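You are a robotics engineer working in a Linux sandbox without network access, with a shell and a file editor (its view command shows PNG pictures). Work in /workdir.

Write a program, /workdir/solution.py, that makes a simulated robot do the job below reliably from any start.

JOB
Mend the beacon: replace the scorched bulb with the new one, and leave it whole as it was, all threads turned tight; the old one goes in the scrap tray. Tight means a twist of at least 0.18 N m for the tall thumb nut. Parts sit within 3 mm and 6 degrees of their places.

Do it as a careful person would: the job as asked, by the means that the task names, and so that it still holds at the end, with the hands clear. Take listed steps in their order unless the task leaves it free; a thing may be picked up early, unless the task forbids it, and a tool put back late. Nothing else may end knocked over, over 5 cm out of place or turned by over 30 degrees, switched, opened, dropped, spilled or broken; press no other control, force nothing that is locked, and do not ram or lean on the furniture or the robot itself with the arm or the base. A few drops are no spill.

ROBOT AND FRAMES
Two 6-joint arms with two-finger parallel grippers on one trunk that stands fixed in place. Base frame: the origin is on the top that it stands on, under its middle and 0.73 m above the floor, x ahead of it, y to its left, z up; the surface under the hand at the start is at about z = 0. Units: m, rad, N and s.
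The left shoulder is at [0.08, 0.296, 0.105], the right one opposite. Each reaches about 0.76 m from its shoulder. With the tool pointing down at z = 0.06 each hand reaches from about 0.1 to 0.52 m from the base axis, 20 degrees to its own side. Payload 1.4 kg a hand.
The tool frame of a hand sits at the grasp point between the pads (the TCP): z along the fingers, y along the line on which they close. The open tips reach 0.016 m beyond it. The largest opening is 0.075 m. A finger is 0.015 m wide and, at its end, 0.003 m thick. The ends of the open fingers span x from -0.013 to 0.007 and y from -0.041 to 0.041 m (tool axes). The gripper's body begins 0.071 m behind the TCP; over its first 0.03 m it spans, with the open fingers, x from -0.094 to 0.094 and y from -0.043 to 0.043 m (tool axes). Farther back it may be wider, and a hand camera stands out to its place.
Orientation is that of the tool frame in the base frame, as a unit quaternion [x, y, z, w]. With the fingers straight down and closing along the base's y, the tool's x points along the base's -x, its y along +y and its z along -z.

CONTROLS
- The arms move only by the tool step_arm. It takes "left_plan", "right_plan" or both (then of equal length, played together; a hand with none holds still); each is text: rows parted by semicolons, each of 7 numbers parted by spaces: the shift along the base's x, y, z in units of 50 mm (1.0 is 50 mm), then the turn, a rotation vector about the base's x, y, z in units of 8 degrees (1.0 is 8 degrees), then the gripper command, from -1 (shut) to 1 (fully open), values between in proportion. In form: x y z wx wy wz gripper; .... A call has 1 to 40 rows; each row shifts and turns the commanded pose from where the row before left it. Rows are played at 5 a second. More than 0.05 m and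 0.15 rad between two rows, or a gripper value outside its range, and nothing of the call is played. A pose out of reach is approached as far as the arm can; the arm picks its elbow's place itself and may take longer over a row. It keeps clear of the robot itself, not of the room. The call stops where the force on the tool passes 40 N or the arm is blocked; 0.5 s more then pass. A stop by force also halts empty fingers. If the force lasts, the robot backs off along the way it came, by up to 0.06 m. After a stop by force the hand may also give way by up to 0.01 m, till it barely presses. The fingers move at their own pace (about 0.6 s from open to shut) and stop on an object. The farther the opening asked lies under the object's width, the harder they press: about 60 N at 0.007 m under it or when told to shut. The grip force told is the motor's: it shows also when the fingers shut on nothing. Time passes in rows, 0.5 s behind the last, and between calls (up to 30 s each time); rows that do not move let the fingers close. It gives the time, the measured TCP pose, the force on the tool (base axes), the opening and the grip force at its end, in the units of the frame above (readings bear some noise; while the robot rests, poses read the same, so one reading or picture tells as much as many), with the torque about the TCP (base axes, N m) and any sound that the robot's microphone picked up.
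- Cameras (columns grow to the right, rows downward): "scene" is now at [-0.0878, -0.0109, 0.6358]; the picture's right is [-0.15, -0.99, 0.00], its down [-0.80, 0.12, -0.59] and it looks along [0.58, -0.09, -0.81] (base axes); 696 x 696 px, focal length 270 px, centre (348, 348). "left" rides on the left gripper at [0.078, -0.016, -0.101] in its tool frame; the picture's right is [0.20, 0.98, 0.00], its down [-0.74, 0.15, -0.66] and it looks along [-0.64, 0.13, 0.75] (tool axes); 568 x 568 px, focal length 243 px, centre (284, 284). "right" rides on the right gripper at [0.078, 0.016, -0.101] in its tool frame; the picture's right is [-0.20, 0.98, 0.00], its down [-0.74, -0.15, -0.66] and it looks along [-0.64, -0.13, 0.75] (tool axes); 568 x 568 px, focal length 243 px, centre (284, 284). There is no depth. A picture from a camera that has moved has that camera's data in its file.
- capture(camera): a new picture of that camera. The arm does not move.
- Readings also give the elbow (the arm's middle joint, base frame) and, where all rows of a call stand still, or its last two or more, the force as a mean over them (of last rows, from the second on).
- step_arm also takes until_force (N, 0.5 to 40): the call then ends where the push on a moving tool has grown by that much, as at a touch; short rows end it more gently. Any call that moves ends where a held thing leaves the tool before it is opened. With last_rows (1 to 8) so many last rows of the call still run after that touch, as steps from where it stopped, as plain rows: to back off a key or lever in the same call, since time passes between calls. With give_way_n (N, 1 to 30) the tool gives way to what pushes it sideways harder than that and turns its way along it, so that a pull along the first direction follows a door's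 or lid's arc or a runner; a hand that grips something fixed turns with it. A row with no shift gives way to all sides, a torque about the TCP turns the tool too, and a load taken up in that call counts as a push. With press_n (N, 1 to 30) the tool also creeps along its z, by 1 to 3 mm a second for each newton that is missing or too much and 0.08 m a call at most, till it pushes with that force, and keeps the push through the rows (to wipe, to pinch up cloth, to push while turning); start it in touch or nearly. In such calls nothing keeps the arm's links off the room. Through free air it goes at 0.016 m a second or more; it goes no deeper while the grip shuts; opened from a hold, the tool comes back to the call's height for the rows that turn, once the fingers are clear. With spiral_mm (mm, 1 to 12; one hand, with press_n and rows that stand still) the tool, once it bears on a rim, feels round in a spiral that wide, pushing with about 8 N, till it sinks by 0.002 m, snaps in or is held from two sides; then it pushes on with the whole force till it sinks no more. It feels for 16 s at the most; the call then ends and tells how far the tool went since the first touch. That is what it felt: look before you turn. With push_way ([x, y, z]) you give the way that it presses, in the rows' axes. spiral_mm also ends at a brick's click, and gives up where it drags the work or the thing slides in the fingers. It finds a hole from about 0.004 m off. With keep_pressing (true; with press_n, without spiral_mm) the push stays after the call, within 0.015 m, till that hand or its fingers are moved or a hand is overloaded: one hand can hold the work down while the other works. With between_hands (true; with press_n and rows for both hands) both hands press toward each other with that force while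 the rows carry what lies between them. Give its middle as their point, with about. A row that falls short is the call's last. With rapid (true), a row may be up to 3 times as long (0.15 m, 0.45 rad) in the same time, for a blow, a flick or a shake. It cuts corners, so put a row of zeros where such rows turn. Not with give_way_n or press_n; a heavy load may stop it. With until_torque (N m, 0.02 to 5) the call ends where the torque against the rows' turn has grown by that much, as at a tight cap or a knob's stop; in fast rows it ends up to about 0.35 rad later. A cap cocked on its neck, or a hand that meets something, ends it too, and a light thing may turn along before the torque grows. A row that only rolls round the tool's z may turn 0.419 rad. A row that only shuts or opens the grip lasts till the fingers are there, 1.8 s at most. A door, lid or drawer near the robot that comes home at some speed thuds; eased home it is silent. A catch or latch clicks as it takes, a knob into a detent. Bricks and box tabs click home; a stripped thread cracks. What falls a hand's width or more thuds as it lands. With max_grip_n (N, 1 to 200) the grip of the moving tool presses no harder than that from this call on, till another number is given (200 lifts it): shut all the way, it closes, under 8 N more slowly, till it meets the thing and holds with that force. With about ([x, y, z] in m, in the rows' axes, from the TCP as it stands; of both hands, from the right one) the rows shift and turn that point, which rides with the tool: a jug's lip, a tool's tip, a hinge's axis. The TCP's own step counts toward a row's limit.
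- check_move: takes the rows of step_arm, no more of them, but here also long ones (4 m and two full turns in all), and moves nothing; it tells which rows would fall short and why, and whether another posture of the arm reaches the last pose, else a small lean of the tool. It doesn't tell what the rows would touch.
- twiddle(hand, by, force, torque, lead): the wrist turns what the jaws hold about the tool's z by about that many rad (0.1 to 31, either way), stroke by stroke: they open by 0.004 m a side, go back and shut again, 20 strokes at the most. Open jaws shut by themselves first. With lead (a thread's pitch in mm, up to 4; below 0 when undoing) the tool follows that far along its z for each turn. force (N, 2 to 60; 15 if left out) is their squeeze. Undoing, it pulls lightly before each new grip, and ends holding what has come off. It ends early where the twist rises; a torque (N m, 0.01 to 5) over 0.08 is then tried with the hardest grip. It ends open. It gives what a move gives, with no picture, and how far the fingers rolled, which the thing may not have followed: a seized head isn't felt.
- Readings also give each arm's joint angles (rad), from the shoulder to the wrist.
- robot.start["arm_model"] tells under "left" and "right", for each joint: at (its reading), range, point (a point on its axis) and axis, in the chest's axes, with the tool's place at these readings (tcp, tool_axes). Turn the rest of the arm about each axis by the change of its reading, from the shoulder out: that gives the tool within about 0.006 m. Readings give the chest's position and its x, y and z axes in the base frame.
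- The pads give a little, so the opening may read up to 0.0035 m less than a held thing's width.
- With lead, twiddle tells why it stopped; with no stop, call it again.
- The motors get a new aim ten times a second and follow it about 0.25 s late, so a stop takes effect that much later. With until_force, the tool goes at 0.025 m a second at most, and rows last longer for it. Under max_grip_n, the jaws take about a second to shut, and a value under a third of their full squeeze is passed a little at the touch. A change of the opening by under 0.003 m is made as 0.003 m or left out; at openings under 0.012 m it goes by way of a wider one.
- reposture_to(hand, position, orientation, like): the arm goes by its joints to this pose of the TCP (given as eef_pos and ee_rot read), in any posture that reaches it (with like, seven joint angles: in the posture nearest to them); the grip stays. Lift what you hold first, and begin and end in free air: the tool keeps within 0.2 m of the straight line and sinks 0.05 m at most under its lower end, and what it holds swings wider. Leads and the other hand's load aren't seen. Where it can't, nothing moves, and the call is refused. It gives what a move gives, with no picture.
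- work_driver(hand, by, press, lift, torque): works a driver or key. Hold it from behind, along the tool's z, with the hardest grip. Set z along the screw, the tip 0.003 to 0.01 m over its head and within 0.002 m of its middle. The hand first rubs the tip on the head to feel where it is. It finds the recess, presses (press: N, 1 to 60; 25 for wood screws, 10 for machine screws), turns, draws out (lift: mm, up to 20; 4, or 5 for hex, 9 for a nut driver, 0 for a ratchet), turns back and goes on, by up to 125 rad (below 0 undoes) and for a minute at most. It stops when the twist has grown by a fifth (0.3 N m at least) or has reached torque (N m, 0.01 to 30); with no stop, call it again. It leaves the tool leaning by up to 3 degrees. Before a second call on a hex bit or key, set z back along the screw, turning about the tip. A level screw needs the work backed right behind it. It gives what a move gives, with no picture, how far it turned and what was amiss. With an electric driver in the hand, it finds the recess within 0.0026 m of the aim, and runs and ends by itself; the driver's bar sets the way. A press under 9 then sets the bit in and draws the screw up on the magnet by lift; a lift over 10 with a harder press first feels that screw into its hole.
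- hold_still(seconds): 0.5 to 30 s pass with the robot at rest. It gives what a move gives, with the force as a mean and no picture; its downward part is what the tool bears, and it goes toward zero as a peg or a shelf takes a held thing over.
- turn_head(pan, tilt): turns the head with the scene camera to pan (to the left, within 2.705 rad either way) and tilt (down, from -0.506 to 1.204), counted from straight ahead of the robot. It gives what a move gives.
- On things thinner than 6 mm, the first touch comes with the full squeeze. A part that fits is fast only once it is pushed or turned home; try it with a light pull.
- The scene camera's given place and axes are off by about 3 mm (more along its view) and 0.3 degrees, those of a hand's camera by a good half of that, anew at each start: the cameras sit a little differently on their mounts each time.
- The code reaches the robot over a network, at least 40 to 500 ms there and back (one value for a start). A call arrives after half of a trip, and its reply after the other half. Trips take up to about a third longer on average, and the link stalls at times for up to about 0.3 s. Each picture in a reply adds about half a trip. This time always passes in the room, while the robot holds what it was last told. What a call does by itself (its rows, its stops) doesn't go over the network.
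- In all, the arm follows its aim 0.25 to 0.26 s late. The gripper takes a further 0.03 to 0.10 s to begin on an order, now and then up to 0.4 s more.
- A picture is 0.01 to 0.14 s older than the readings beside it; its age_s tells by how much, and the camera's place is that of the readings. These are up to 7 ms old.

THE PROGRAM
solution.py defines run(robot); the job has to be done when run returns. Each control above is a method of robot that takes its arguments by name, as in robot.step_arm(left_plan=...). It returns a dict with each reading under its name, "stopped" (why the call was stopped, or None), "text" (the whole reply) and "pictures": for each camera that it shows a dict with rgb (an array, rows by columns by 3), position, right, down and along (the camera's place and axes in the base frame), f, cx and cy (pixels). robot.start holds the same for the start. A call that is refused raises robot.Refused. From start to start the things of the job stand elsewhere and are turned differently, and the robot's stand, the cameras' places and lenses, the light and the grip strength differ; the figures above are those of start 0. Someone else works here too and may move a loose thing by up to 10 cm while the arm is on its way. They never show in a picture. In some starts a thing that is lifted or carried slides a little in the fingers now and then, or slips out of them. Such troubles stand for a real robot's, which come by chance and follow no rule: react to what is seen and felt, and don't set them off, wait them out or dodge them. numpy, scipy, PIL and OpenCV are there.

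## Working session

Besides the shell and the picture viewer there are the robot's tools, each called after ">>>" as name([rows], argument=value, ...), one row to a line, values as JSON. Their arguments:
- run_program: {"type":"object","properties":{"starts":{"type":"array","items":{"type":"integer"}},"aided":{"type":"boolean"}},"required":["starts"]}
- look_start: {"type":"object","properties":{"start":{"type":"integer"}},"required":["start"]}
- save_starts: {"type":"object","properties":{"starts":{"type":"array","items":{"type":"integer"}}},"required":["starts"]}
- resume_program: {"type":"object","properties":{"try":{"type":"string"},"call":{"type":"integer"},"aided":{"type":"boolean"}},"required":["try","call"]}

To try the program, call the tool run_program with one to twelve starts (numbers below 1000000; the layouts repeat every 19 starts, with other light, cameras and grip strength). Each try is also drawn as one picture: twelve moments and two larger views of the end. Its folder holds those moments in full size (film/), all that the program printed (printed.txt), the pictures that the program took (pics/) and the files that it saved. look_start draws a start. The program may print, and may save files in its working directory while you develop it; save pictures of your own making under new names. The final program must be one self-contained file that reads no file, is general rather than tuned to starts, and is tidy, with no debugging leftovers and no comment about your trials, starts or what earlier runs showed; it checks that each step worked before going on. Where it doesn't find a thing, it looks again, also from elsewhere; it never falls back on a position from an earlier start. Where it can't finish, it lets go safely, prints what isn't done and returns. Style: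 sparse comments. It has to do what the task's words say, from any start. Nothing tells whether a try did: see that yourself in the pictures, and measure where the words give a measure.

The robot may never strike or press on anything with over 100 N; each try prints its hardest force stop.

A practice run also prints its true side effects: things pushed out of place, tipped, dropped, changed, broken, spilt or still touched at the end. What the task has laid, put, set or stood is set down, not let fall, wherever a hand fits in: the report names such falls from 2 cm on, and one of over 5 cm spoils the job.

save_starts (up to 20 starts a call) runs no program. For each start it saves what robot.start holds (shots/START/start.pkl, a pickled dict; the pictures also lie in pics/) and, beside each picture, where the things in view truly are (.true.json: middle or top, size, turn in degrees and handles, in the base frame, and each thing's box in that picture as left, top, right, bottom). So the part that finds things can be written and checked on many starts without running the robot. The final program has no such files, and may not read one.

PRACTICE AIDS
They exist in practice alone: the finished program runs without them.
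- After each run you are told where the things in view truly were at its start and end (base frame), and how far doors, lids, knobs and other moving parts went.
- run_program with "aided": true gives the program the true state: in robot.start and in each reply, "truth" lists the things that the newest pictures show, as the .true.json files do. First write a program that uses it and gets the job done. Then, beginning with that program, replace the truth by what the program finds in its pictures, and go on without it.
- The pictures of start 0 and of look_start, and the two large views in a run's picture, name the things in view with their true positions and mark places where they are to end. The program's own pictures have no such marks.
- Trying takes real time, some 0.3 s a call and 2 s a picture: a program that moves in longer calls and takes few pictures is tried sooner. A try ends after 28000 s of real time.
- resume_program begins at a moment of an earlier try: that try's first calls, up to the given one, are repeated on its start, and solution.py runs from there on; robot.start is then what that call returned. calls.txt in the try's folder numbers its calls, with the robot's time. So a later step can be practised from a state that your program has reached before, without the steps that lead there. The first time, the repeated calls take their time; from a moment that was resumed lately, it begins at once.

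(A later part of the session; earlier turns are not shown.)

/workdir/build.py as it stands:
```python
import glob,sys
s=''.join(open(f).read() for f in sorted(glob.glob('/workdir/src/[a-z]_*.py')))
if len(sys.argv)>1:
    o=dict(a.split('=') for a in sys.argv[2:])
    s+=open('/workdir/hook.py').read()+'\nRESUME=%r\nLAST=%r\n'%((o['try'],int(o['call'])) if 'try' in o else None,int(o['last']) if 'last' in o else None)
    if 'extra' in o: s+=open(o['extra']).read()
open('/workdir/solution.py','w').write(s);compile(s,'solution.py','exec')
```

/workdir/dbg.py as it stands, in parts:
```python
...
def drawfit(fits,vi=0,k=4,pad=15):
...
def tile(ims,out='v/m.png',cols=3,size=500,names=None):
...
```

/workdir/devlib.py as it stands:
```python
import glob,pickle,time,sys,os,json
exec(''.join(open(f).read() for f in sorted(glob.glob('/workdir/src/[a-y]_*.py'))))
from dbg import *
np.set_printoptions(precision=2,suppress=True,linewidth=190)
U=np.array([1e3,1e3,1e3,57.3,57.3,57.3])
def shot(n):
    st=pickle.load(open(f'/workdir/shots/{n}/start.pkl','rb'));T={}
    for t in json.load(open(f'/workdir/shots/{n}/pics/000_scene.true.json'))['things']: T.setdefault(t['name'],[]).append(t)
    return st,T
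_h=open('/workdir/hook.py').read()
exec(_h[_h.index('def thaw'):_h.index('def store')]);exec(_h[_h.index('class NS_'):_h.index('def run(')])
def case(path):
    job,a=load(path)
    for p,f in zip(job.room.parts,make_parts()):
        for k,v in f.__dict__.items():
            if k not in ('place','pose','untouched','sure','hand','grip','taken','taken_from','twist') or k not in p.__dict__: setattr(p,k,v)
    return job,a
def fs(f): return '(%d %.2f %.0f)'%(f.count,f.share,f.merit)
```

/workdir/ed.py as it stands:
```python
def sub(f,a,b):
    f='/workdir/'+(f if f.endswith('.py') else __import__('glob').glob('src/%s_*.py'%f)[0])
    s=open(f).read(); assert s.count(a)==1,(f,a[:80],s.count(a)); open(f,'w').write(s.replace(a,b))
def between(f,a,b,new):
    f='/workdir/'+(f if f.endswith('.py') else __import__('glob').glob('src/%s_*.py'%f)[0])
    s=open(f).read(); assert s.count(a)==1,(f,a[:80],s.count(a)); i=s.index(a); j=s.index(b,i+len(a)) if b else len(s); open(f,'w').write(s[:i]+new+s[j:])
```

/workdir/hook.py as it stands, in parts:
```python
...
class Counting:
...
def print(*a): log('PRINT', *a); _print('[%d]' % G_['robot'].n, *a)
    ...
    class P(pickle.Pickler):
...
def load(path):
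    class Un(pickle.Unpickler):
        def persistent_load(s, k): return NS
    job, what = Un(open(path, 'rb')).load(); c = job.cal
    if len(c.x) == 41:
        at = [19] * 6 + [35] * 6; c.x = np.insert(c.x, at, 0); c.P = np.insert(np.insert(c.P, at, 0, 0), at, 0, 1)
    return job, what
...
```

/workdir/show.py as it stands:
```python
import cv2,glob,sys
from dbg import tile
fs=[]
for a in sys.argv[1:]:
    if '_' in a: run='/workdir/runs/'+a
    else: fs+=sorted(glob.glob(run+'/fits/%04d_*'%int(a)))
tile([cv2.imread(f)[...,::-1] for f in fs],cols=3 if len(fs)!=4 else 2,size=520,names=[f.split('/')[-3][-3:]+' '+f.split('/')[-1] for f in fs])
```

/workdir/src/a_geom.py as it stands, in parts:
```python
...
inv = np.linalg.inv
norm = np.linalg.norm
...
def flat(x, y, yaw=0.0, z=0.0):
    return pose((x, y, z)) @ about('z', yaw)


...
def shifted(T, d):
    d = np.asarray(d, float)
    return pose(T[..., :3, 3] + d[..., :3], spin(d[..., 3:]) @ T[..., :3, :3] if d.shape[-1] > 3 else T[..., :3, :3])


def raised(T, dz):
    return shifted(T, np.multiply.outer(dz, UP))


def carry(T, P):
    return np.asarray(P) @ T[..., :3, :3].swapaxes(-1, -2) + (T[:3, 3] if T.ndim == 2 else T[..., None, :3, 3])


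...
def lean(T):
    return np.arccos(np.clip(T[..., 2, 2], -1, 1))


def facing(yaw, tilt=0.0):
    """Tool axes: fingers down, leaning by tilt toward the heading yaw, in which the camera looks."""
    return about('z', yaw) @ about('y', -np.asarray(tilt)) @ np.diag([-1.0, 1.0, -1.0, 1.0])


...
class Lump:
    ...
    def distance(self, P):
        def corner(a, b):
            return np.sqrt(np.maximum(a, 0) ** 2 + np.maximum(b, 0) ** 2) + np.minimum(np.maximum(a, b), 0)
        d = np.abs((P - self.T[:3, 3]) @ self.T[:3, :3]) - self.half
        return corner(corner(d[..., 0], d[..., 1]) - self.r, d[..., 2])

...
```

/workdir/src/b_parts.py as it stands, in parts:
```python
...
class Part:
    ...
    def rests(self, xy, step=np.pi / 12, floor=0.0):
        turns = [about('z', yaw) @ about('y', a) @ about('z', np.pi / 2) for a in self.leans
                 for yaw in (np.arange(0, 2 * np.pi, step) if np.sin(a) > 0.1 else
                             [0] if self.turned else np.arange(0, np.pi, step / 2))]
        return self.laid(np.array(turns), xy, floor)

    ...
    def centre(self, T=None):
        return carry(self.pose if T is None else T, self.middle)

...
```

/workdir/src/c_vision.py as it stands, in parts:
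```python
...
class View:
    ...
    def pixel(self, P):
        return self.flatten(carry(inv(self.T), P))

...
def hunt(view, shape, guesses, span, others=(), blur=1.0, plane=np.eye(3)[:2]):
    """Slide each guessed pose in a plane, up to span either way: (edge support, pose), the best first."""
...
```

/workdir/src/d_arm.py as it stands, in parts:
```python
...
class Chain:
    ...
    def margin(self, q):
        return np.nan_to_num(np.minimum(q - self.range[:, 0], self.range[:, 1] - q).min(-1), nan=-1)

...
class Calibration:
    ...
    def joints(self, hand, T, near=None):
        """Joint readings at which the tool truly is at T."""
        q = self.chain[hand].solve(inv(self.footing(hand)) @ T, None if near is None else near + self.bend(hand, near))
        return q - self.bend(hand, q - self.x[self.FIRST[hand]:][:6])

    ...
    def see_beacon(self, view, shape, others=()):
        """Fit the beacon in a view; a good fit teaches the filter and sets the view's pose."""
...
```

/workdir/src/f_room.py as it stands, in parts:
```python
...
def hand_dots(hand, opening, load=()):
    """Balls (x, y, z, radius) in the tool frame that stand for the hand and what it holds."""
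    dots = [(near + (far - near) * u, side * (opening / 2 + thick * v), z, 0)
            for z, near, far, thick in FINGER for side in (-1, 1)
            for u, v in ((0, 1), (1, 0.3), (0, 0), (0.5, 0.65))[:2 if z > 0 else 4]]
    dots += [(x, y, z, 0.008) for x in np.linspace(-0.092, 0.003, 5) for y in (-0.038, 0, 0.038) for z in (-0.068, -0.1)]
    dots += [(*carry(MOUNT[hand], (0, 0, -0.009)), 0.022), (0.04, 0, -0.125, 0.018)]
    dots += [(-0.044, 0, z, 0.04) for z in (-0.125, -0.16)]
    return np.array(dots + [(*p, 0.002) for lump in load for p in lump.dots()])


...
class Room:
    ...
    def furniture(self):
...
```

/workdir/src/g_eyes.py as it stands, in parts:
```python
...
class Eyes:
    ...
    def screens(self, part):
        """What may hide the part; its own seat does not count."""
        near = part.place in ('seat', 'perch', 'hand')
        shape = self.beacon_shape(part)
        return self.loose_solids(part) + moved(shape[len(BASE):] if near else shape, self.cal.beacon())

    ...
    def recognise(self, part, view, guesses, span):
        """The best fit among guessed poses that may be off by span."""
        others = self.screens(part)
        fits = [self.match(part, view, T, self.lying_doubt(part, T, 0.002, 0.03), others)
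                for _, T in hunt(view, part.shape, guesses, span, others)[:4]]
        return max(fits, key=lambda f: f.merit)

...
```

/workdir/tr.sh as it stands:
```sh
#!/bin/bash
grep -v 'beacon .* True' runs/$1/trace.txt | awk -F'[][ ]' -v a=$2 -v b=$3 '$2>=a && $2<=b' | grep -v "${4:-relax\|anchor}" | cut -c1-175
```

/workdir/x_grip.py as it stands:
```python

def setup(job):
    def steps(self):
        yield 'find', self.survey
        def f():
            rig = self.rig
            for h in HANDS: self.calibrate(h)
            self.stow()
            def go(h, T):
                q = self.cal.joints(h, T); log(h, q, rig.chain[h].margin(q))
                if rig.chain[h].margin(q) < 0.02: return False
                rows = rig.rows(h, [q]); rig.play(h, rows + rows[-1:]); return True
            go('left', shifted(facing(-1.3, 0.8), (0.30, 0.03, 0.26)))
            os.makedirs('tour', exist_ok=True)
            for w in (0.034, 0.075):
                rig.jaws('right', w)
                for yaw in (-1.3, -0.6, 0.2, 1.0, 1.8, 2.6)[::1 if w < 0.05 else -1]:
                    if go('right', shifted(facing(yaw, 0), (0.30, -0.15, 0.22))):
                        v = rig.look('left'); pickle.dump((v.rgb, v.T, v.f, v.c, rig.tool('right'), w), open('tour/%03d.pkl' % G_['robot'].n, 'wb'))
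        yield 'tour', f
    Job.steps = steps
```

>>> run_program(starts=[81], aided=true)

```text
start 81: the program ran to its end; ended at 66 s after 28 calls; force stops 0; side effects: none; picture: runs/027_start81/film.png
truly, at the start (base frame, m): red lens middle [0.34, 0.01, 0.055], turned -90.0 degrees; wire guard middle [0.34, 0.01, 0.067], turned -90.0 degrees; new bulb middle [0.169, 0.005, 0.01], turned 11.0 degrees; tall thumb nut middle [0.34, 0.074, 0.049], turned -90.0 degrees; tall thumb nut middle [0.34, -0.054, 0.049], turned -90.0 degrees; scrap tray inside top [0.45, -0.19, 0.004], turned -90.0 degrees; standby battery middle [0.44, 0.405, 0.029], turned -90.0 degrees; scrap tray middle [0.45, -0.19, 0.013], turned -90.0 degrees; red clamp bar middle [0.325, 0.425, 0.005], turned -90.0 degrees; standby battery middle [0.44, 0.465, 0.029], turned -90.0 degrees; clear fuse cover middle [0.235, 0.43, 0.015], turned -90.0 degrees; brass thumb nut middle [0.235, 0.53, 0.009], turned 90.0 degrees; leaflet middle [0.626, 0.041, 0.133], turned -91.0 degrees; brass thumb nut middle [0.235, 0.59, 0.009], turned 90.0 degrees
truly, at the end (base frame, m): red lens middle [0.34, 0.01, 0.055], turned -90.0 degrees; wire guard middle [0.34, 0.01, 0.067], turned -90.0 degrees; new bulb middle [0.169, 0.005, 0.01], turned 11.0 degrees; tall thumb nut middle [0.34, 0.074, 0.049], turned -90.0 degrees; tall thumb nut middle [0.34, -0.054, 0.049], turned -90.0 degrees; scrap tray inside top [0.45, -0.19, 0.004], turned -90.0 degrees; scrap tray middle [0.45, -0.19, 0.013], turned -90.0 degrees; leaflet middle [0.626, 0.041, 0.133], turned -91.0 degrees
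[0 0] == 0 find
[5 8] == 1 tour
[28 65] done
```

```bash
cd /workdir; cat > t_grip.py <<'E'
from devlib import *
ims=[]
for f in sorted(glob.glob('runs/027_start81/tour/*.pkl')):
    rgb,T,fo,c,tool,w=pickle.load(open(f,'rb'))
    k=4; im=cv2.resize((255*(rgb/255.)**0.55).astype(np.uint8),None,fx=k,fy=k,interpolation=cv2.INTER_CUBIC)
    d=hand_dots('right',w); Pc=carry(inv(T)@tool,d[:,:3]); uv=(c+fo*Pc[:,:2]/Pc[:,2:]+0.5)*k
    for p,r,z in zip(uv,d[:,3],Pc[:,2]): cv2.circle(im,tuple(p.astype(int).tolist()),max(2,int(k*fo*r/z)),(255,0,0) if r==0 else (0,255,0),1)
    m=((c+fo*carry(inv(T)@tool,np.array([-0.03,0,-0.06]))[:2]/carry(inv(T)@tool,np.array([-0.03,0,-0.06]))[2])*k).astype(int)
    ims.append(im[max(0,m[1]-330):m[1]+330,max(0,m[0]-330):m[0]+330])
print(len(ims)); tile(ims[:6],cols=3,size=600)
E
python t_grip.py
```

```text
0Traceback (most recent call last):
  File "/workdir/t_grip.py", line 10, in <module>
    print(len(ims)); tile(ims[:6],cols=3,size=600)
                     ~~~~^^^^^^^^^^^^^^^^^^^^^^^^^
  File "/workdir/dbg.py", line 14, in tile
    W=np.zeros((size*((len(ims)+cols-1)//cols),size*cols,3),np.uint8)
                      ~~~~~~~~~~~~~~~~~^^~~~~
ZeroDivisionError: integer division or modulo by zero
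```

View /workdir/v/m.png

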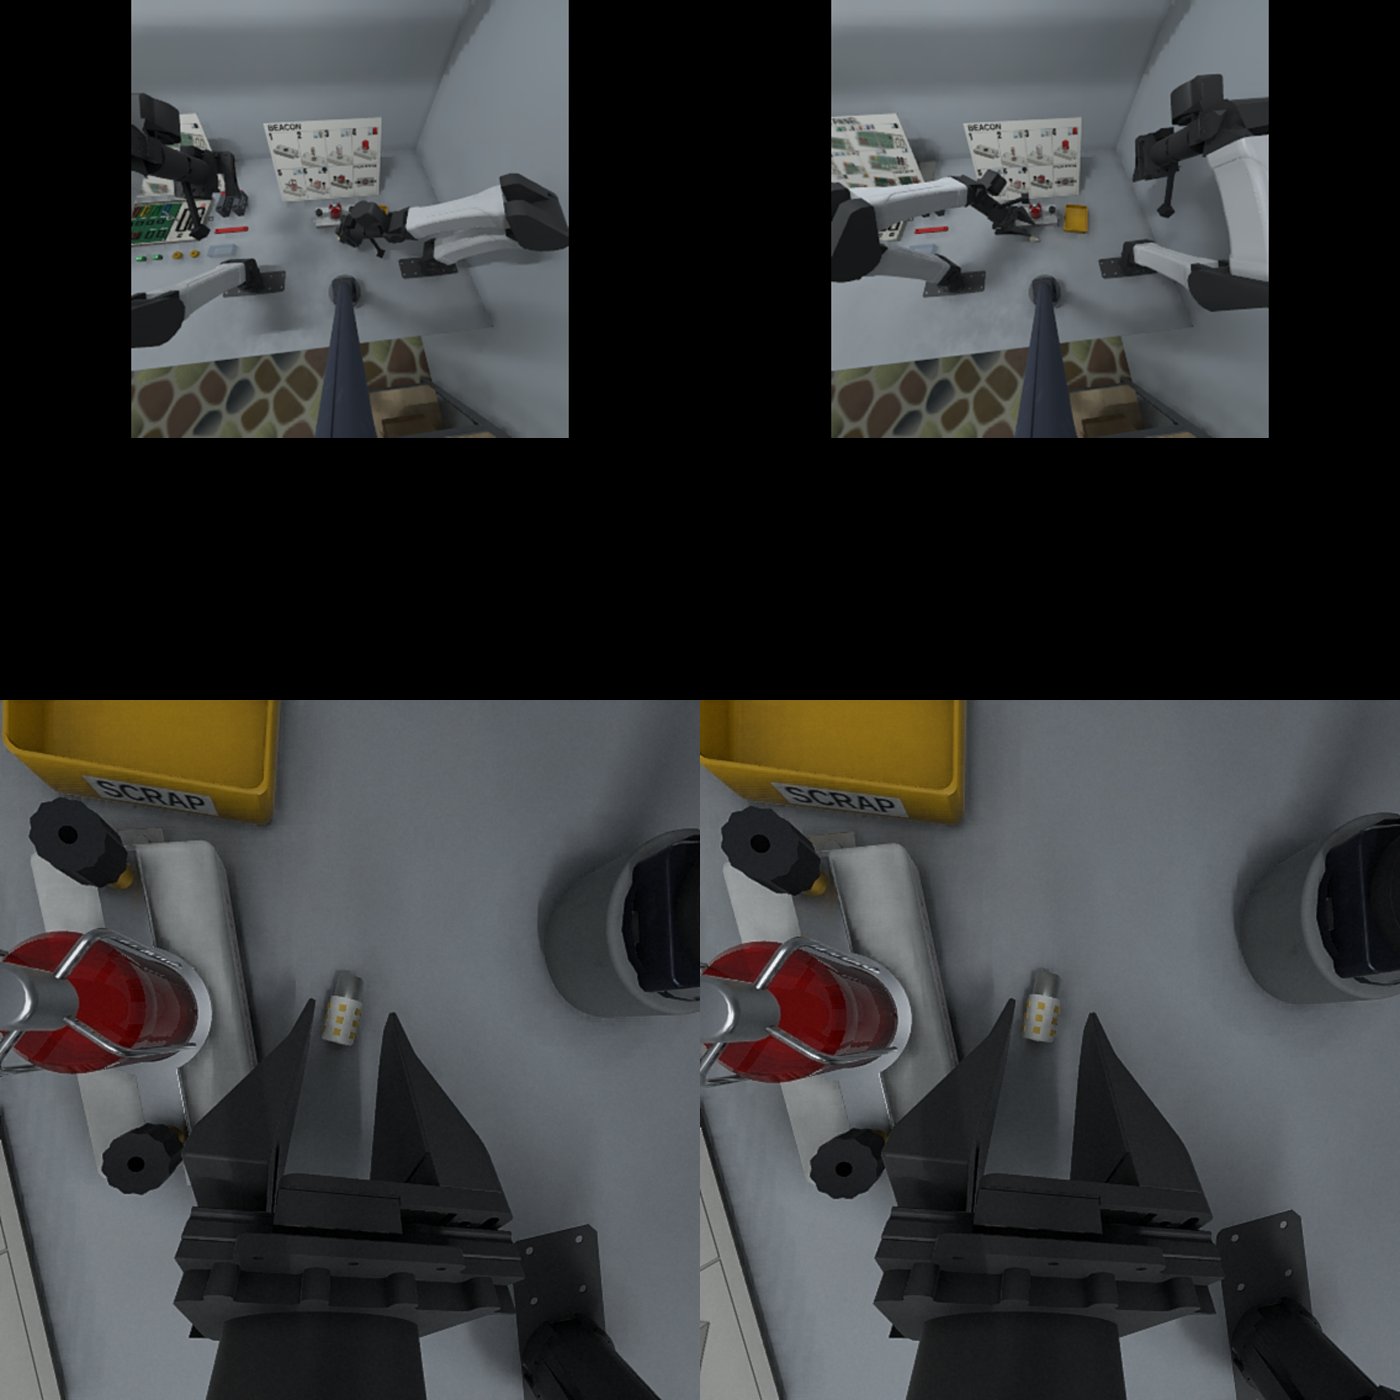

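```bash
cd /workdir; tail -16 runs/027_start81/trace.txt | cut -c1-150; python - <<'E'
from devlib import *
job,a=case('runs/026_start77/cases/0050_refind.pkl'); c=job.cal
print(c.chain['right'].range)
for z in (0.12,0.15,0.18):
  for x,y in ((0.3,-0.12),(0.22,-0.1)):
    print(z,x,[round(float(c.chain['right'].margin(c.joints('right',shifted(facing(yaw,0),(x,y,z))))),2) for yaw in (-1.3,-0.6,0.2,1,1.8,2.6)])
E
```

```text
[24 53] travel right home
[25 59] left [ 0.7 -0.1  1.5  1.   1.1 -0.5] 0.5372784856871768
[27 64]    jaws [0.034] 0.0341 0.1
[27 64] right [0.4 0.  1.4 1.6 1.6 1.6] -0.11224833115325783
[27 64] right [0.4 0.1 1.3 1.7 1.6 1. ] -0.12534589171082744
[27 64] right [0.5 0.2 1.2 1.7 1.6 0.3] -0.14630986426535797
[27 64] right [ 0.6  0.2  1.2  1.7  1.6 -0.4] -0.1456060800915837
[27 64] right [ 0.7  0.1  1.3  1.7  1.6 -1.2] -0.12424605518510745
[27 64] right [ 0.7  0.   1.4  1.6  1.6 -1.9] -0.11136545533340514
[28 65]    jaws [0.075] 0.0744 0.1
[28 65] right [ 0.7  0.   1.4  1.6  1.6 -1.9] -0.11136545533340514
[28 65] right [ 0.7  0.1  1.3  1.7  1.6 -1.2] -0.12424605518510745
[28 65] right [ 0.6  0.2  1.2  1.7  1.6 -0.4] -0.1456060800915837
[28 65] right [0.5 0.2 1.2 1.7 1.6 0.3] -0.14630986426535797
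[28 65] right [0.4 0.1 1.3 1.7 1.6 1. ] -0.12534589171082744
[28 65] right [0.4 0.  1.4 1.6 1.6 1.6] -0.11224833115325783
[[-2.58  3.02]
 [-1.54  2.06]
 [ 0.03  3.05]
 [-1.54  1.54]
 [ 0.03  3.11]
 [-2.06  2.06]]
0.12 0.3 [0.12, 0.1, 0.07, 0.07, 0.1, 0.13]
0.12 0.22 [0.08, 0.13, 0.12, 0.12, 0.13, 0.13]
0.15 0.3 [0.0, -0.03, -0.06, -0.06, -0.02, 0.01]
0.15 0.22 [0.01, 0.01, 0.0, -0.0, 0.01, 0.02]
0.18 0.3 [-0.12, -0.15, -0.19, -0.19, -0.15, -0.12]
0.18 0.22 [-0.1, -0.11, -0.12, -0.13, -0.11, -0.1]
```

```bash
cd /workdir; sed -i 's/(0.30, 0.03, 0.26)/(0.19, 0.02, 0.15)/; s/(0.30, -0.15, 0.22)/(0.25, -0.16, 0.115)/' x_grip.py; python build.py dev extra=x_grip.py; sed -i 's/027_start81/028_start81/' t_grip.py
```

```text
(no output)
```

>>> run_program(starts=[81], aided=true)

```text
start 81: the program ran to its end; ended at 104 s after 52 calls; force stops 0; side effects: none; picture: runs/028_start81/film.png
truly, at the start (base frame, m): red lens middle [0.34, 0.01, 0.055], turned -90.0 degrees; wire guard middle [0.34, 0.01, 0.067], turned -90.0 degrees; new bulb middle [0.169, 0.005, 0.01], turned 11.0 degrees; tall thumb nut middle [0.34, 0.074, 0.049], turned -90.0 degrees; tall thumb nut middle [0.34, -0.054, 0.049], turned -90.0 degrees; scrap tray inside top [0.45, -0.19, 0.004], turned -90.0 degrees; standby battery middle [0.44, 0.405, 0.029], turned -90.0 degrees; scrap tray middle [0.45, -0.19, 0.013], turned -90.0 degrees; red clamp bar middle [0.325, 0.425, 0.005], turned -90.0 degrees; standby battery middle [0.44, 0.465, 0.029], turned -90.0 degrees; clear fuse cover middle [0.235, 0.43, 0.015], turned -90.0 degrees; brass thumb nut middle [0.235, 0.53, 0.009], turned 90.0 degrees; leaflet middle [0.626, 0.041, 0.133], turned -91.0 degrees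; brass thumb nut middle [0.235, 0.59, 0.009], turned 90.0 degrees
truly, at the end (base frame, m): red lens middle [0.34, 0.01, 0.055], turned -90.0 degrees; wire guard middle [0.34, 0.01, 0.067], turned -90.0 degrees; new bulb middle [0.169, 0.005, 0.01], turned 11.0 degrees; tall thumb nut middle [0.34, 0.074, 0.049], turned -90.0 degrees; tall thumb nut middle [0.34, -0.054, 0.049], turned -90.0 degrees; scrap tray inside top [0.45, -0.19, 0.004], turned -90.0 degrees; scrap tray middle [0.45, -0.19, 0.013], turned -90.0 degrees; leaflet middle [0.626, 0.041, 0.133], turned -91.0 degrees; clear fuse cover middle [0.235, 0.43, 0.015], turned -90.0 degrees
[0 0] == 0 find
[5 8] == 1 tour
[52 103] done
```

```bash
cd /workdir; python t_grip.py
```

```text
12
```

View /workdir/v/m.png

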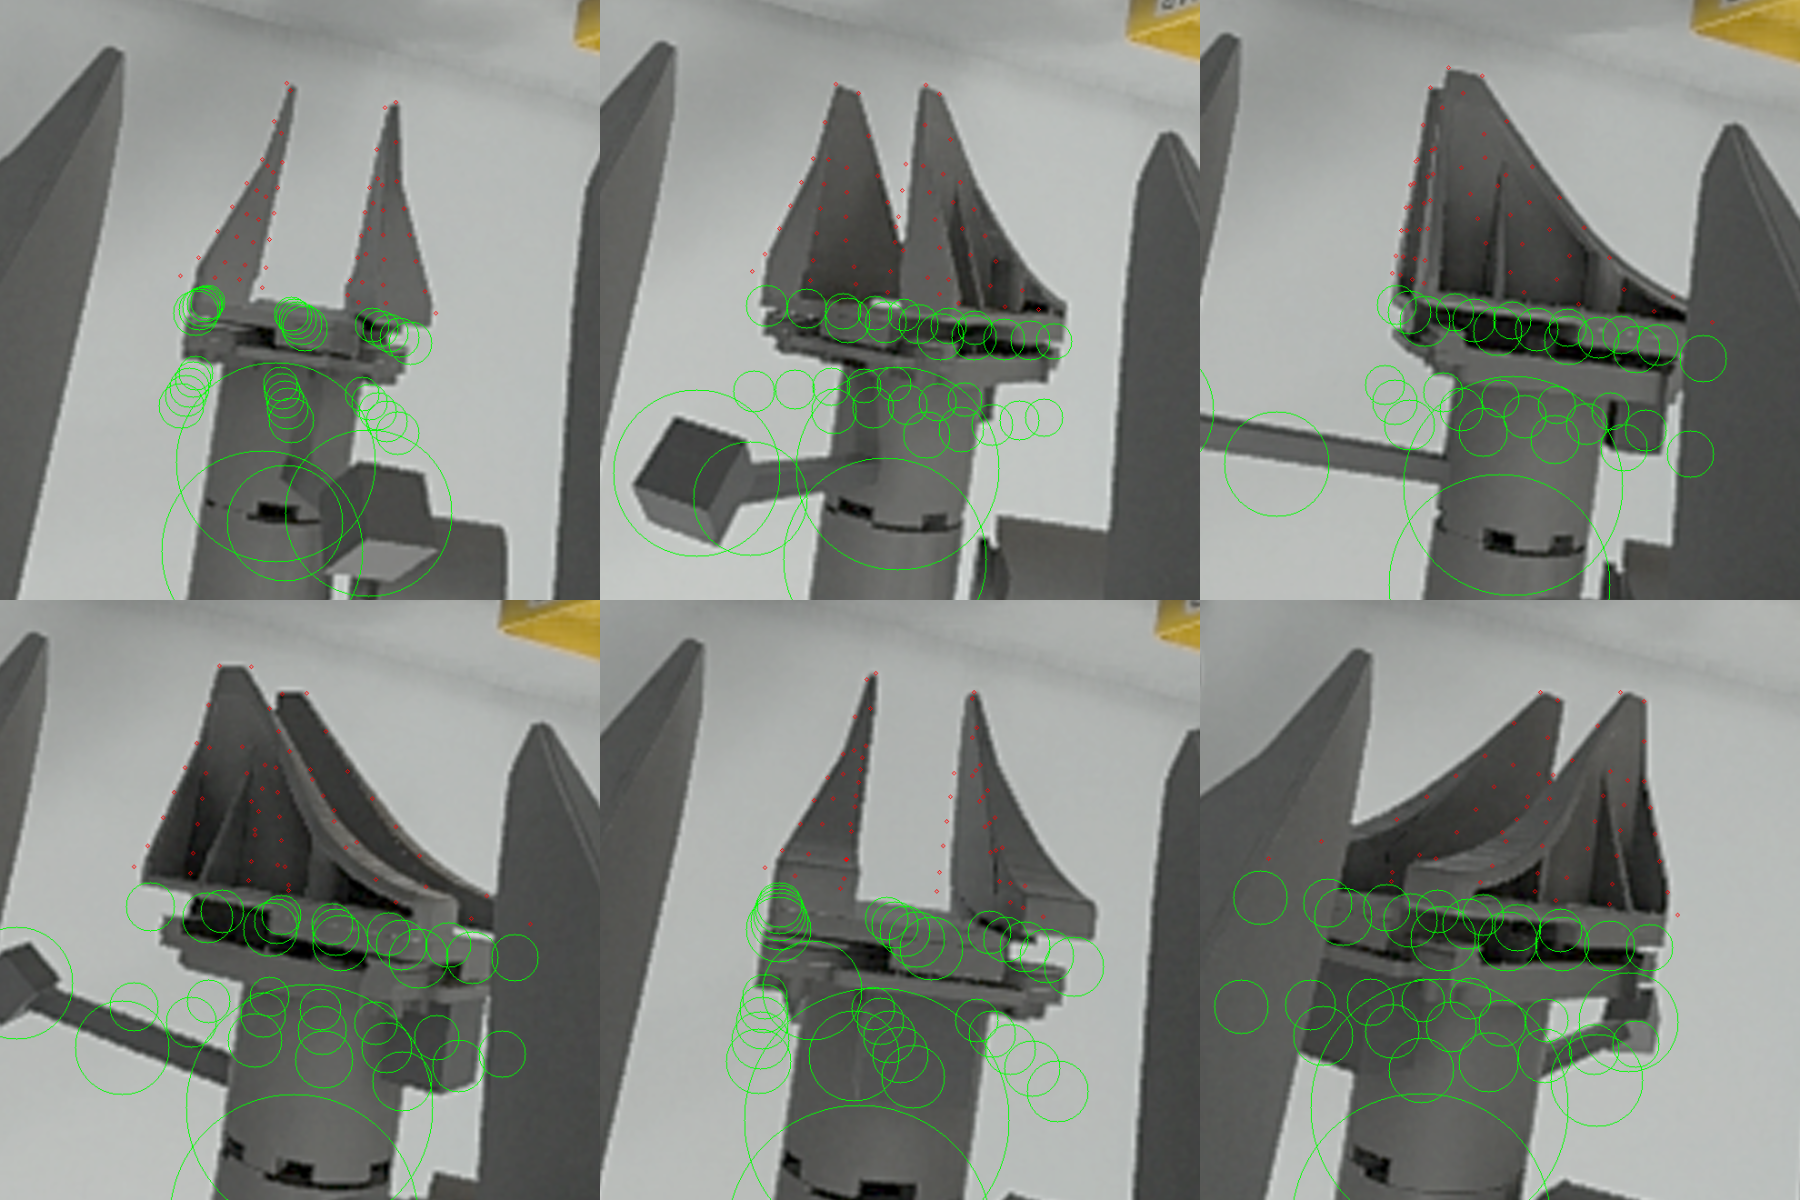

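```bash
cd /workdir; cat > t_77.py <<'E'
from devlib import *
job,a=case('runs/026_start77/cases/0060_refind.pkl'); p,v=a
T=job.rig.tool('left')
for dz in (-0.02,-0.03,-0.035,-0.04,-0.045):
    d=hand_dots('left',0.034); P=carry(raised(T,dz),d[:,:3])
    D=np.array([b.distance(P)-d[:,3] for b in job.room.furniture()]); i,k=np.unravel_index(D.argmin(),D.shape)
    print(dz,round(D.min(),4),i,d[k]*1e3, 'floor',(P[:,2]-d[:,3]).min().round(4))
E
python t_77.py; python - <<'E'
from ed import *
sub('f','for u, v in ((0, 1), (1, 0.3), (0, 0), (0.5, 0.65))[:2 if z > 0 else 4]]','for u, v in ((0, 1), (1, 1), (0, 0), (0.5, 1), (1, 0))[:2 if z > 0 else 5]]')
E
python t_77.py
```

```text
-0.02 0.0158 0 [-60.  -22.4 -39.    0. ] floor 0.0295
-0.03 0.0089 0 [-60.  -22.4 -39.    0. ] floor 0.0195
-0.035 0.0082 0 [-60.  -22.4 -39.    0. ] floor 0.0145
-0.04 0.0082 0 [-60.  -22.4 -39.    0. ] floor 0.0095
-0.045 0.0082 0 [-60.  -22.4 -39.    0. ] floor 0.0045
-0.02 0.0126 0 [-50.  -31.5 -30.    0. ] floor 0.0295
-0.03 0.0033 0 [-50.  -31.5 -30.    0. ] floor 0.0195
-0.035 -0.0015 0 [-60. -35. -39.   0.] floor 0.0145
-0.04 -0.0018 0 [-60. -35. -39.   0.] floor 0.0095
-0.045 -0.0018 0 [-60. -35. -39.   0.] floor 0.0045
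```

```bash
cd /workdir; ./tr.sh 026_start75 180 198 'relax\|anchor\|jaws\|creep\|settle' | tail -5;  ./tr.sh 026_start75 241 345 'relax\|anchor\|creep\|settle'; python show.py 026_start75 198 244 275 279 324 337
```

```text
[189 580] travel right (0.239,-0.161,0.082 h38 t8)
[191 583]    in_hand diffuser (88 0.55 31) (87 0.54 32)  off [ 0.4  0.   1.  -0.   0.  -0. ] False err [ 0.  -0.8  0.4] tilt 0/0
[198 593]    refind diffuser (96 0.64 32) (94 0.63 33)  off [ 0.2 -0.3  0.2 -0.2 -0.1 -0. ] True err [ 0.1 -0.9 -0.5] tilt 0/0
[198 593] == 7 put the scorched bulb in the tray
[198 593] travel right (0.240,0.010,0.091 h-50 t-0)
[241 686]    seated new bulb (83 0.66 51) (41 0.30 12)  off [ 0.2  0.1  0.4  0.  -0.1 -3.4] [ 0.   0.2  0.4  0.1 -0.  -0. ] err [ 0.2 -0.1  0.3] tilt 0/0
[241 686] == 9 fit the diffuser
[241 686] travel right (0.239,-0.161,0.081 h38 t7)
[243 693]    jaws [0.0474] 0.0474 0.2
[244 693]    refind diffuser (0 0.00 -29) (13 0.15 -6)  off [-0.1  0.1 -0.   0.  -0.   0. ] False err [26.1 60.1 -0.5] tilt 0/0
[244 693] PRINT bring the diffuser to the seat: the diffuser is no longer there
[246 698]    jaws [0.0574] 0.0574 0.0
[248 702] travel right home
[250 705]    sightings scene [[0.211, -0.227, 0.023], [0.42, -0.16, 0.017], [0.219, -0.221, 0.023]]
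[250 705] travel right (0.205,-0.238,0.107 h60 t9)
[252 709]    beacon right False (22 0.96 14) [-0.5 -1.3  0.2 -0.1  0.1  0.2]
[252 709] confirm diffuser False lost err [26.1 60.1 -0.5] tilt 0/0
[252 709] travel right (0.397,-0.193,0.091 h56 t29)
[254 713]    beacon right False (35 0.70 20) [-0.  -0.6 -0.2 -0.  -0.1  0.1]
[254 713] confirm diffuser False lost err [26.1 60.1 -0.5] tilt 0/0
[254 713] travel right (0.199,-0.192,0.162 h38 t17)
[256 718]    sightings right [[0.357, -0.113, 0.017], [0.437, -0.215, 0.017], [0.218, -0.221, 0.023]]
[256 718] travel right (0.341,-0.150,0.091 h67 t29)
[258 722] travel right (0.324,-0.128,0.090 h-5 t29)
[260 727]    beacon right False (0 0.00 0) [ 0.  0.  0.  0.  0. -0.]
[260 727] confirm diffuser False lost err [26.1 60.1 -0.5] tilt 0/0
[260 727] travel right (0.428,-0.224,0.101 h47 t9)
[262 733]    beacon right False (0 0.00 0) [0. 0. 0. 0. 0. 0.]
[262 733] confirm diffuser False lost err [26.1 60.1 -0.5] tilt 0/0
[262 733] travel right (0.202,-0.182,0.162 h40 t17)
[264 739]    sightings right [[0.356, -0.115, 0.017], [0.217, -0.221, 0.023], [0.438, -0.195, 0.017]]
[264 739] travel right (0.427,-0.202,0.101 h33 t9)
[266 744]    beacon right False (0 0.00 0) [ 0.  0.  0. -0.  0. -0.]
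[266 744] confirm diffuser False lost err [26.1 60.1 -0.5] tilt 0/0
[266 744] travel right (0.336,-0.198,0.123 h20 t9)
[268 748] travel right (0.370,-0.184,0.104 h56 t9)
[270 754] travel right (0.365,-0.156,0.105 h-10 t9)
[272 758]    beacon right False (0 0.00 0) [ 0.  0.  0.  0.  0. -0.]
[272 758] confirm diffuser True tray err [163.9  66.1  -3.5] tilt 91/0
[272 758] travel right (0.374,-0.146,0.074 h-89 t1)
[274 766]    jaws [0.0474] 0.0474 0.0
[275 766]    beacon right False (0 0.00 0) [ 0.  0. -0.  0.  0.  0.]
[275 766]    refind diffuser (39 0.35 11) (55 0.59 31) WIDE off [ 0.8  0.9 -0.3  0.3 -0.2  0. ] True err [156.6  65.9  -2.5] tilt 90/0
[275 766] PRINT bring the diffuser to the seat: the diffuser has moved
[277 772]    jaws [0.0574] 0.0574 0.0
[279 776] PRINT bring the diffuser to the seat: no hand can take the diffuser
[281 778]    jaws [0.0674] 0.0674 0.0
[283 780] travel right (0.336,-0.198,0.123 h20 t9)
[285 784] travel right (0.354,-0.230,0.105 h49 t9)
[287 790] travel right (0.355,-0.230,0.104 h-22 t9)
[289 795]    beacon right False (0 0.00 0) [ 0.  0.  0. -0.  0.  0.]
[289 795] confirm diffuser False lost err [156.6  65.9  -2.5] tilt 90/0
[289 795] travel right home
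[291 799]    sightings scene [[0.424, -0.164, 0.017], [0.211, -0.227, 0.023], [0.491, -0.123, 0.017]]
[291 799] travel right (0.401,-0.197,0.091 h55 t29)
[293 803]    beacon right False (14 0.67 6) [ 0.2 -2.   0.1 -0.2  0.   0.2]
[293 803] confirm diffuser False lost err [156.6  65.9  -2.5] tilt 90/0
[293 803] travel right (0.205,-0.238,0.107 h60 t9)
[295 808]    beacon right False (37 0.93 24) [ 0.1  0.3 -0.   0.  -0.  -0. ]
[295 808] confirm diffuser False lost err [156.6  65.9  -2.5] tilt 90/0
[295 808] travel right (0.476,-0.176,0.082 h74 t40)
[297 813]    beacon right False (36 0.90 25) [-0.  -0.8  0.1 -0.1 -0.   0. ]
[297 813] confirm diffuser False lost err [156.6  65.9  -2.5] tilt 90/0
[297 813] travel right (0.324,-0.176,0.162 h25 t17)
[299 817]    sightings right [[0.369, -0.109, 0.017], [0.422, -0.167, 0.017]]
[299 817] travel right (0.353,-0.146,0.091 h66 t29)
[301 822] travel right (0.326,-0.126,0.090 h-5 t29)
[303 826]    beacon right False (0 0.00 0) [0. 0. 0. 0. 0. 0.]
[303 826] confirm diffuser False lost err [156.6  65.9  -2.5] tilt 90/0
[303 826] travel right (0.336,-0.198,0.123 h20 t9)
[305 831] travel right (0.202,-0.182,0.162 h40 t17)
[307 837]    sightings right [[0.362, -0.112, 0.017], [0.444, -0.203, 0.017], [0.428, -0.115, 0.017]]
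[307 837] travel right (0.433,-0.210,0.101 h31 t9)
[309 842]    beacon right False (0 0.00 0) [ 0.  0.  0.  0.  0. -0.]
[309 842] confirm diffuser False lost err [156.6  65.9  -2.5] tilt 90/0
[309 842] travel right (0.402,-0.163,0.082 h61 t40)
[311 847]    beacon right False (45 0.90 28) [-0.  -0.8  0.1 -0.1  0.  -0. ]
[311 847] confirm diffuser False lost err [156.6  65.9  -2.5] tilt 90/0
[311 847] travel right (0.307,-0.027,0.162 h48 t17)
[313 852]    sightings right [[0.349, -0.113, 0.017], [0.35, -0.114, 0.017]]
[313 852] travel right (0.333,-0.150,0.091 h67 t29)
[315 857] confirm diffuser False lost err [156.6  65.9  -2.5] tilt 90/0
[315 857] travel right (0.231,-0.005,0.147 h60 t9)
[317 862] travel right (0.213,-0.066,0.129 h93 t9)
[319 868] travel right (0.210,-0.067,0.128 h21 t9)
[321 874] confirm diffuser True table err [  7.2 162.7  20.1] tilt 90/0
[321 874] travel right (0.232,-0.061,0.098 h0 t-21)
[323 878]    jaws [0.0474] 0.0474 0.2
[324 878]    refind diffuser (37 0.39 17) (37 0.39 17)  off [ 1.2 -0.5  1.2 -0.2 -0.3 -0. ] False err [  7.2 162.7  20.1] tilt 90/0
[324 878] PRINT bring the diffuser to the seat: the diffuser is no longer there
[326 884]    jaws [0.0574] 0.0574 0.0
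[328 887] travel right (0.231,-0.005,0.147 h60 t9)
[330 890] travel right (0.213,-0.066,0.129 h93 t9)
[332 896] travel right (0.210,-0.067,0.128 h21 t9)
[334 901] confirm diffuser True table err [  7.3 162.7  19.8] tilt 90/0
[334 901] travel right (0.233,-0.060,0.098 h0 t-21)
[336 906]    jaws [0.0474] 0.0474 0.1
[337 906]    refind diffuser (40 0.42 19) (40 0.42 19)  off [ 1.1 -0.8  0.9 -0.4 -0.5  0. ] True err [  8.2 163.8  19.5] tilt 90/0
[341 919]    jaws [0.0, 25.0] 0.0064 35.4
[341 919] PRINT bring the diffuser to the seat: the grip on the diffuser reads 0.0064 m
[343 921]    jaws [0.0164] 0.0164 0.0
[345 925] travel right (0.232,-0.005,0.147 h60 t9)
```

View /workdir/v/m.png

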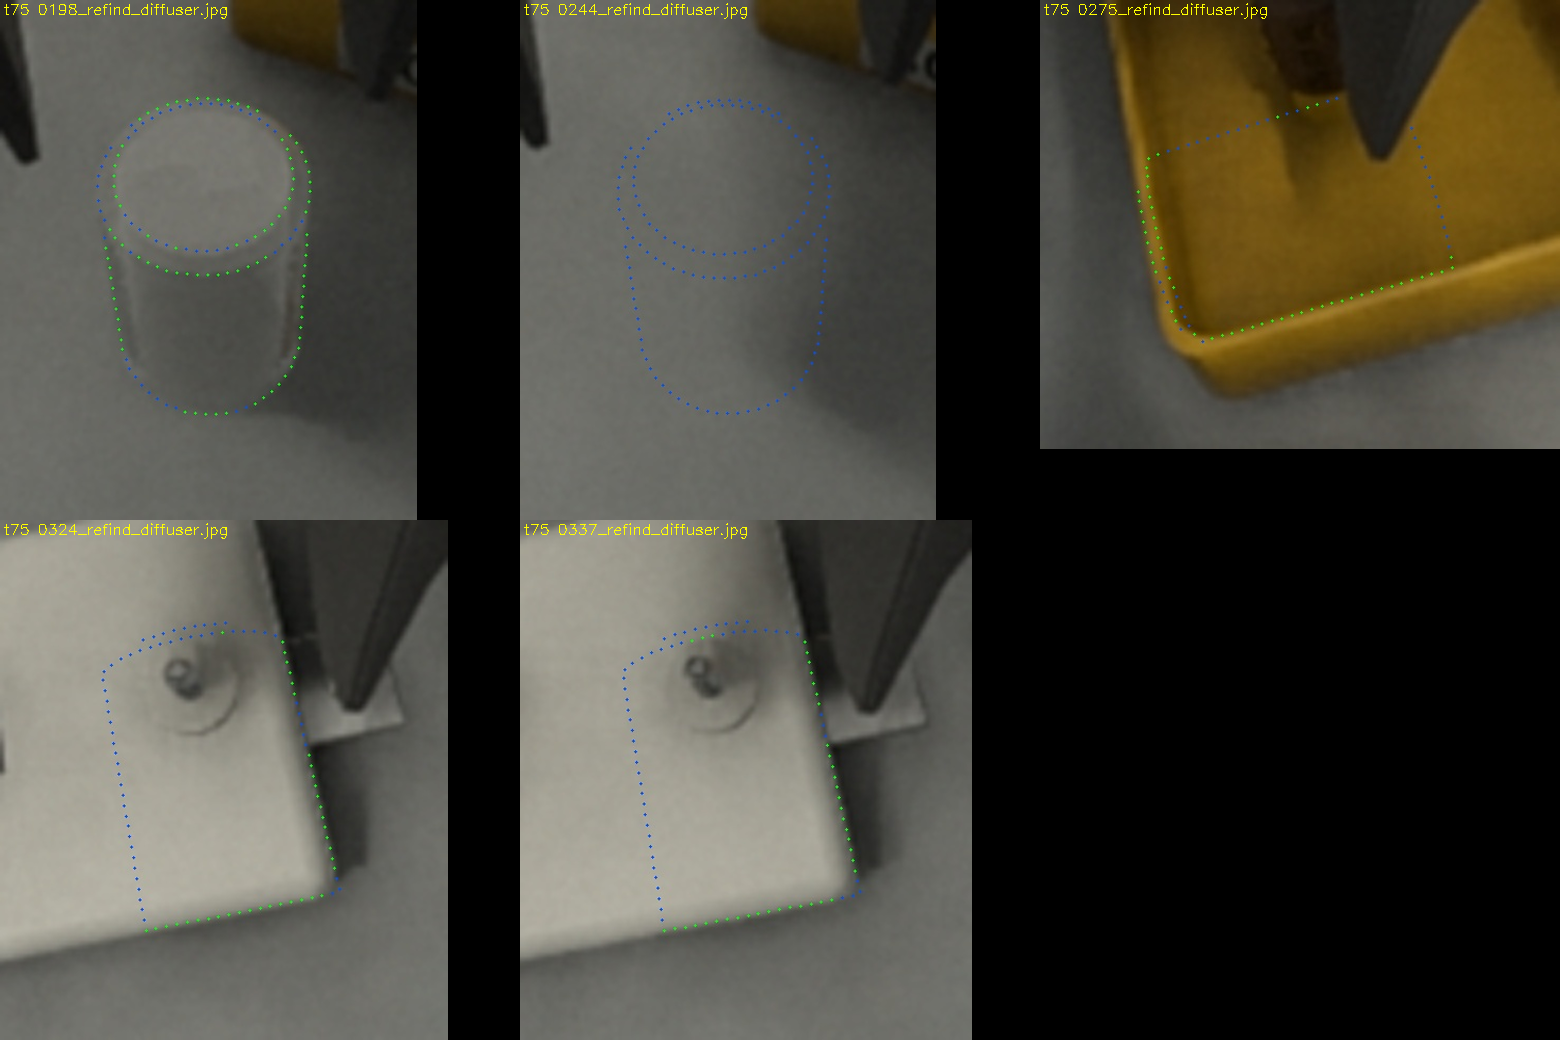

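```bash
cd /workdir; cat > t_75.py <<'E'
from devlib import *
ims=[]
for n in (252,295):
    job,a=case('runs/026_start75/cases/%04d_beacon.pkl'%n); v=a[0]; p=job.diffuser; e=job.eyes
    job.cal.see_beacon(*a)
    c=np.array([0.211,-0.227,0.023]); T=flat(*c[:2])
    G=[T]+list(p.rests(c[:2])); H=hunt(v,p.shape,G,0.022,e.screens(p))
    print([(round(s,2),round(np.degrees(lean(T))),(p.centre(T)*1e3).round().tolist()) for s,T in H[:6]])
    f=e.recognise(p,v,G,0.022); print(fs(f),p.centre(f.T),np.degrees(lean(f.T))); ims.append(drawfit(f,k=4,pad=25))
    T=flat(0.213,-0.221); f=e.recognise(p,v,[T],0.006); print(fs(f),p.centre(f.T)); ims.append(drawfit(f,k=4,pad=25))
tile(ims,cols=4,size=450)
E
python t_75.py
```

```text
[(np.float64(0.36), 0, [214.0, -220.0, 23.0]), (np.float64(0.36), 0, [214.0, -220.0, 23.0]), (np.float64(0.31), 180, [212.0, -222.0, 23.0]), (np.float64(0.28), 90, [215.0, -216.0, 17.0]), (np.float64(0.26), 90, [216.0, -219.0, 17.0]), (np.float64(0.23), 90, [216.0, -237.0, 17.0])]
(64 0.54 12) [ 0.21 -0.22  0.02] 0.44443820767890585
(63 0.53 12) [ 0.21 -0.22  0.02]
[(np.float64(0.36), 0, [214.0, -221.0, 23.0]), (np.float64(0.36), 0, [214.0, -221.0, 23.0]), (np.float64(0.31), 180, [213.0, -222.0, 23.0]), (np.float64(0.28), 90, [216.0, -216.0, 17.0]), (np.float64(0.28), 90, [217.0, -220.0, 17.0]), (np.float64(0.24), 90, [220.0, -221.0, 17.0])]
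(63 0.53 12) [ 0.21 -0.22  0.02] 0.37004559335988574
(63 0.53 12) [ 0.21 -0.22  0.02]
```

View /workdir/v/m.png

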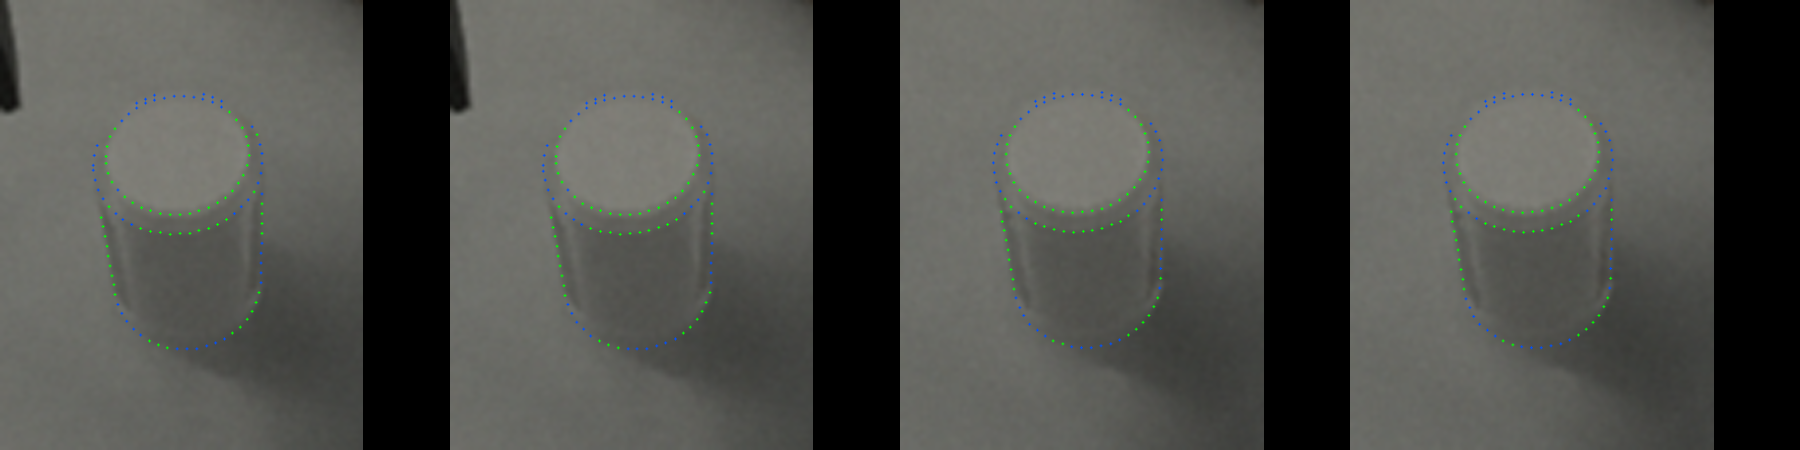

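```bash
cd /workdir; cat > t_mk.py <<'E'
# index of hand views in which loose parts show
from devlib import *
import multiprocessing as mp
NAMES={'thumb nut':'tall thumb nut','guard':'wire guard','lens':'red lens','diffuser':'clear diffuser'}
def one(f):
    try: job,a=case(f)
    except Exception as e: return []
    v=a[0]
    if v.name=='scene': return []
    out=[]
    for i,p in enumerate(job.room.parts):
        if p.place in('hand','seat') or p.pose is None: continue
        c=[t for t in job.rig.now.get('truth') or [] if t['name']==NAMES.get(p.name,p.name)]
        if not c: continue
        t=min(c,key=lambda t:norm(t['centre']-p.centre())); c=np.array(t['centre']); Pc=carry(inv(v.T),c); uv=v.pixel(c)
        if 0.1<Pc[2]<0.24 and 90<uv[0]<480 and 60<uv[1]<300 and not v.blind[int(uv[1]),int(uv[0])] and c[2]<0.045 and c[2]>0:
            out.append((f,i,c,t['tilt']))
    return out
if __name__=='__main__':
    fs=sorted(glob.glob('runs/02[4-9]_*/cases/*_beacon.pkl'))
    with mp.Pool(2) as P: r=sum(P.map(one,fs,20),[])
    pickle.dump(r,open('idx.pkl','wb'))
    import collections; print(len(fs),sorted(collections.Counter((i,int(round(t/90))) for _,i,_,t in r).items()))
E
time OMP_NUM_THREADS=1 python t_mk.py
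```

```text
3149 [((0, 0), 492), ((0, 1), 3), ((1, 0), 337), ((2, 0), 99), ((2, 1), 54), ((3, 0), 175), ((3, 1), 2), ((3, 2), 32), ((4, 0), 122), ((4, 1), 119), ((4, 2), 4), ((5, 0), 132), ((5, 1), 14), ((5, 2), 4), ((6, 0), 263), ((6, 1), 224), ((6, 2), 24)]
real	1m35.747s
user	2m47.114s
sys	0m18.186s
```

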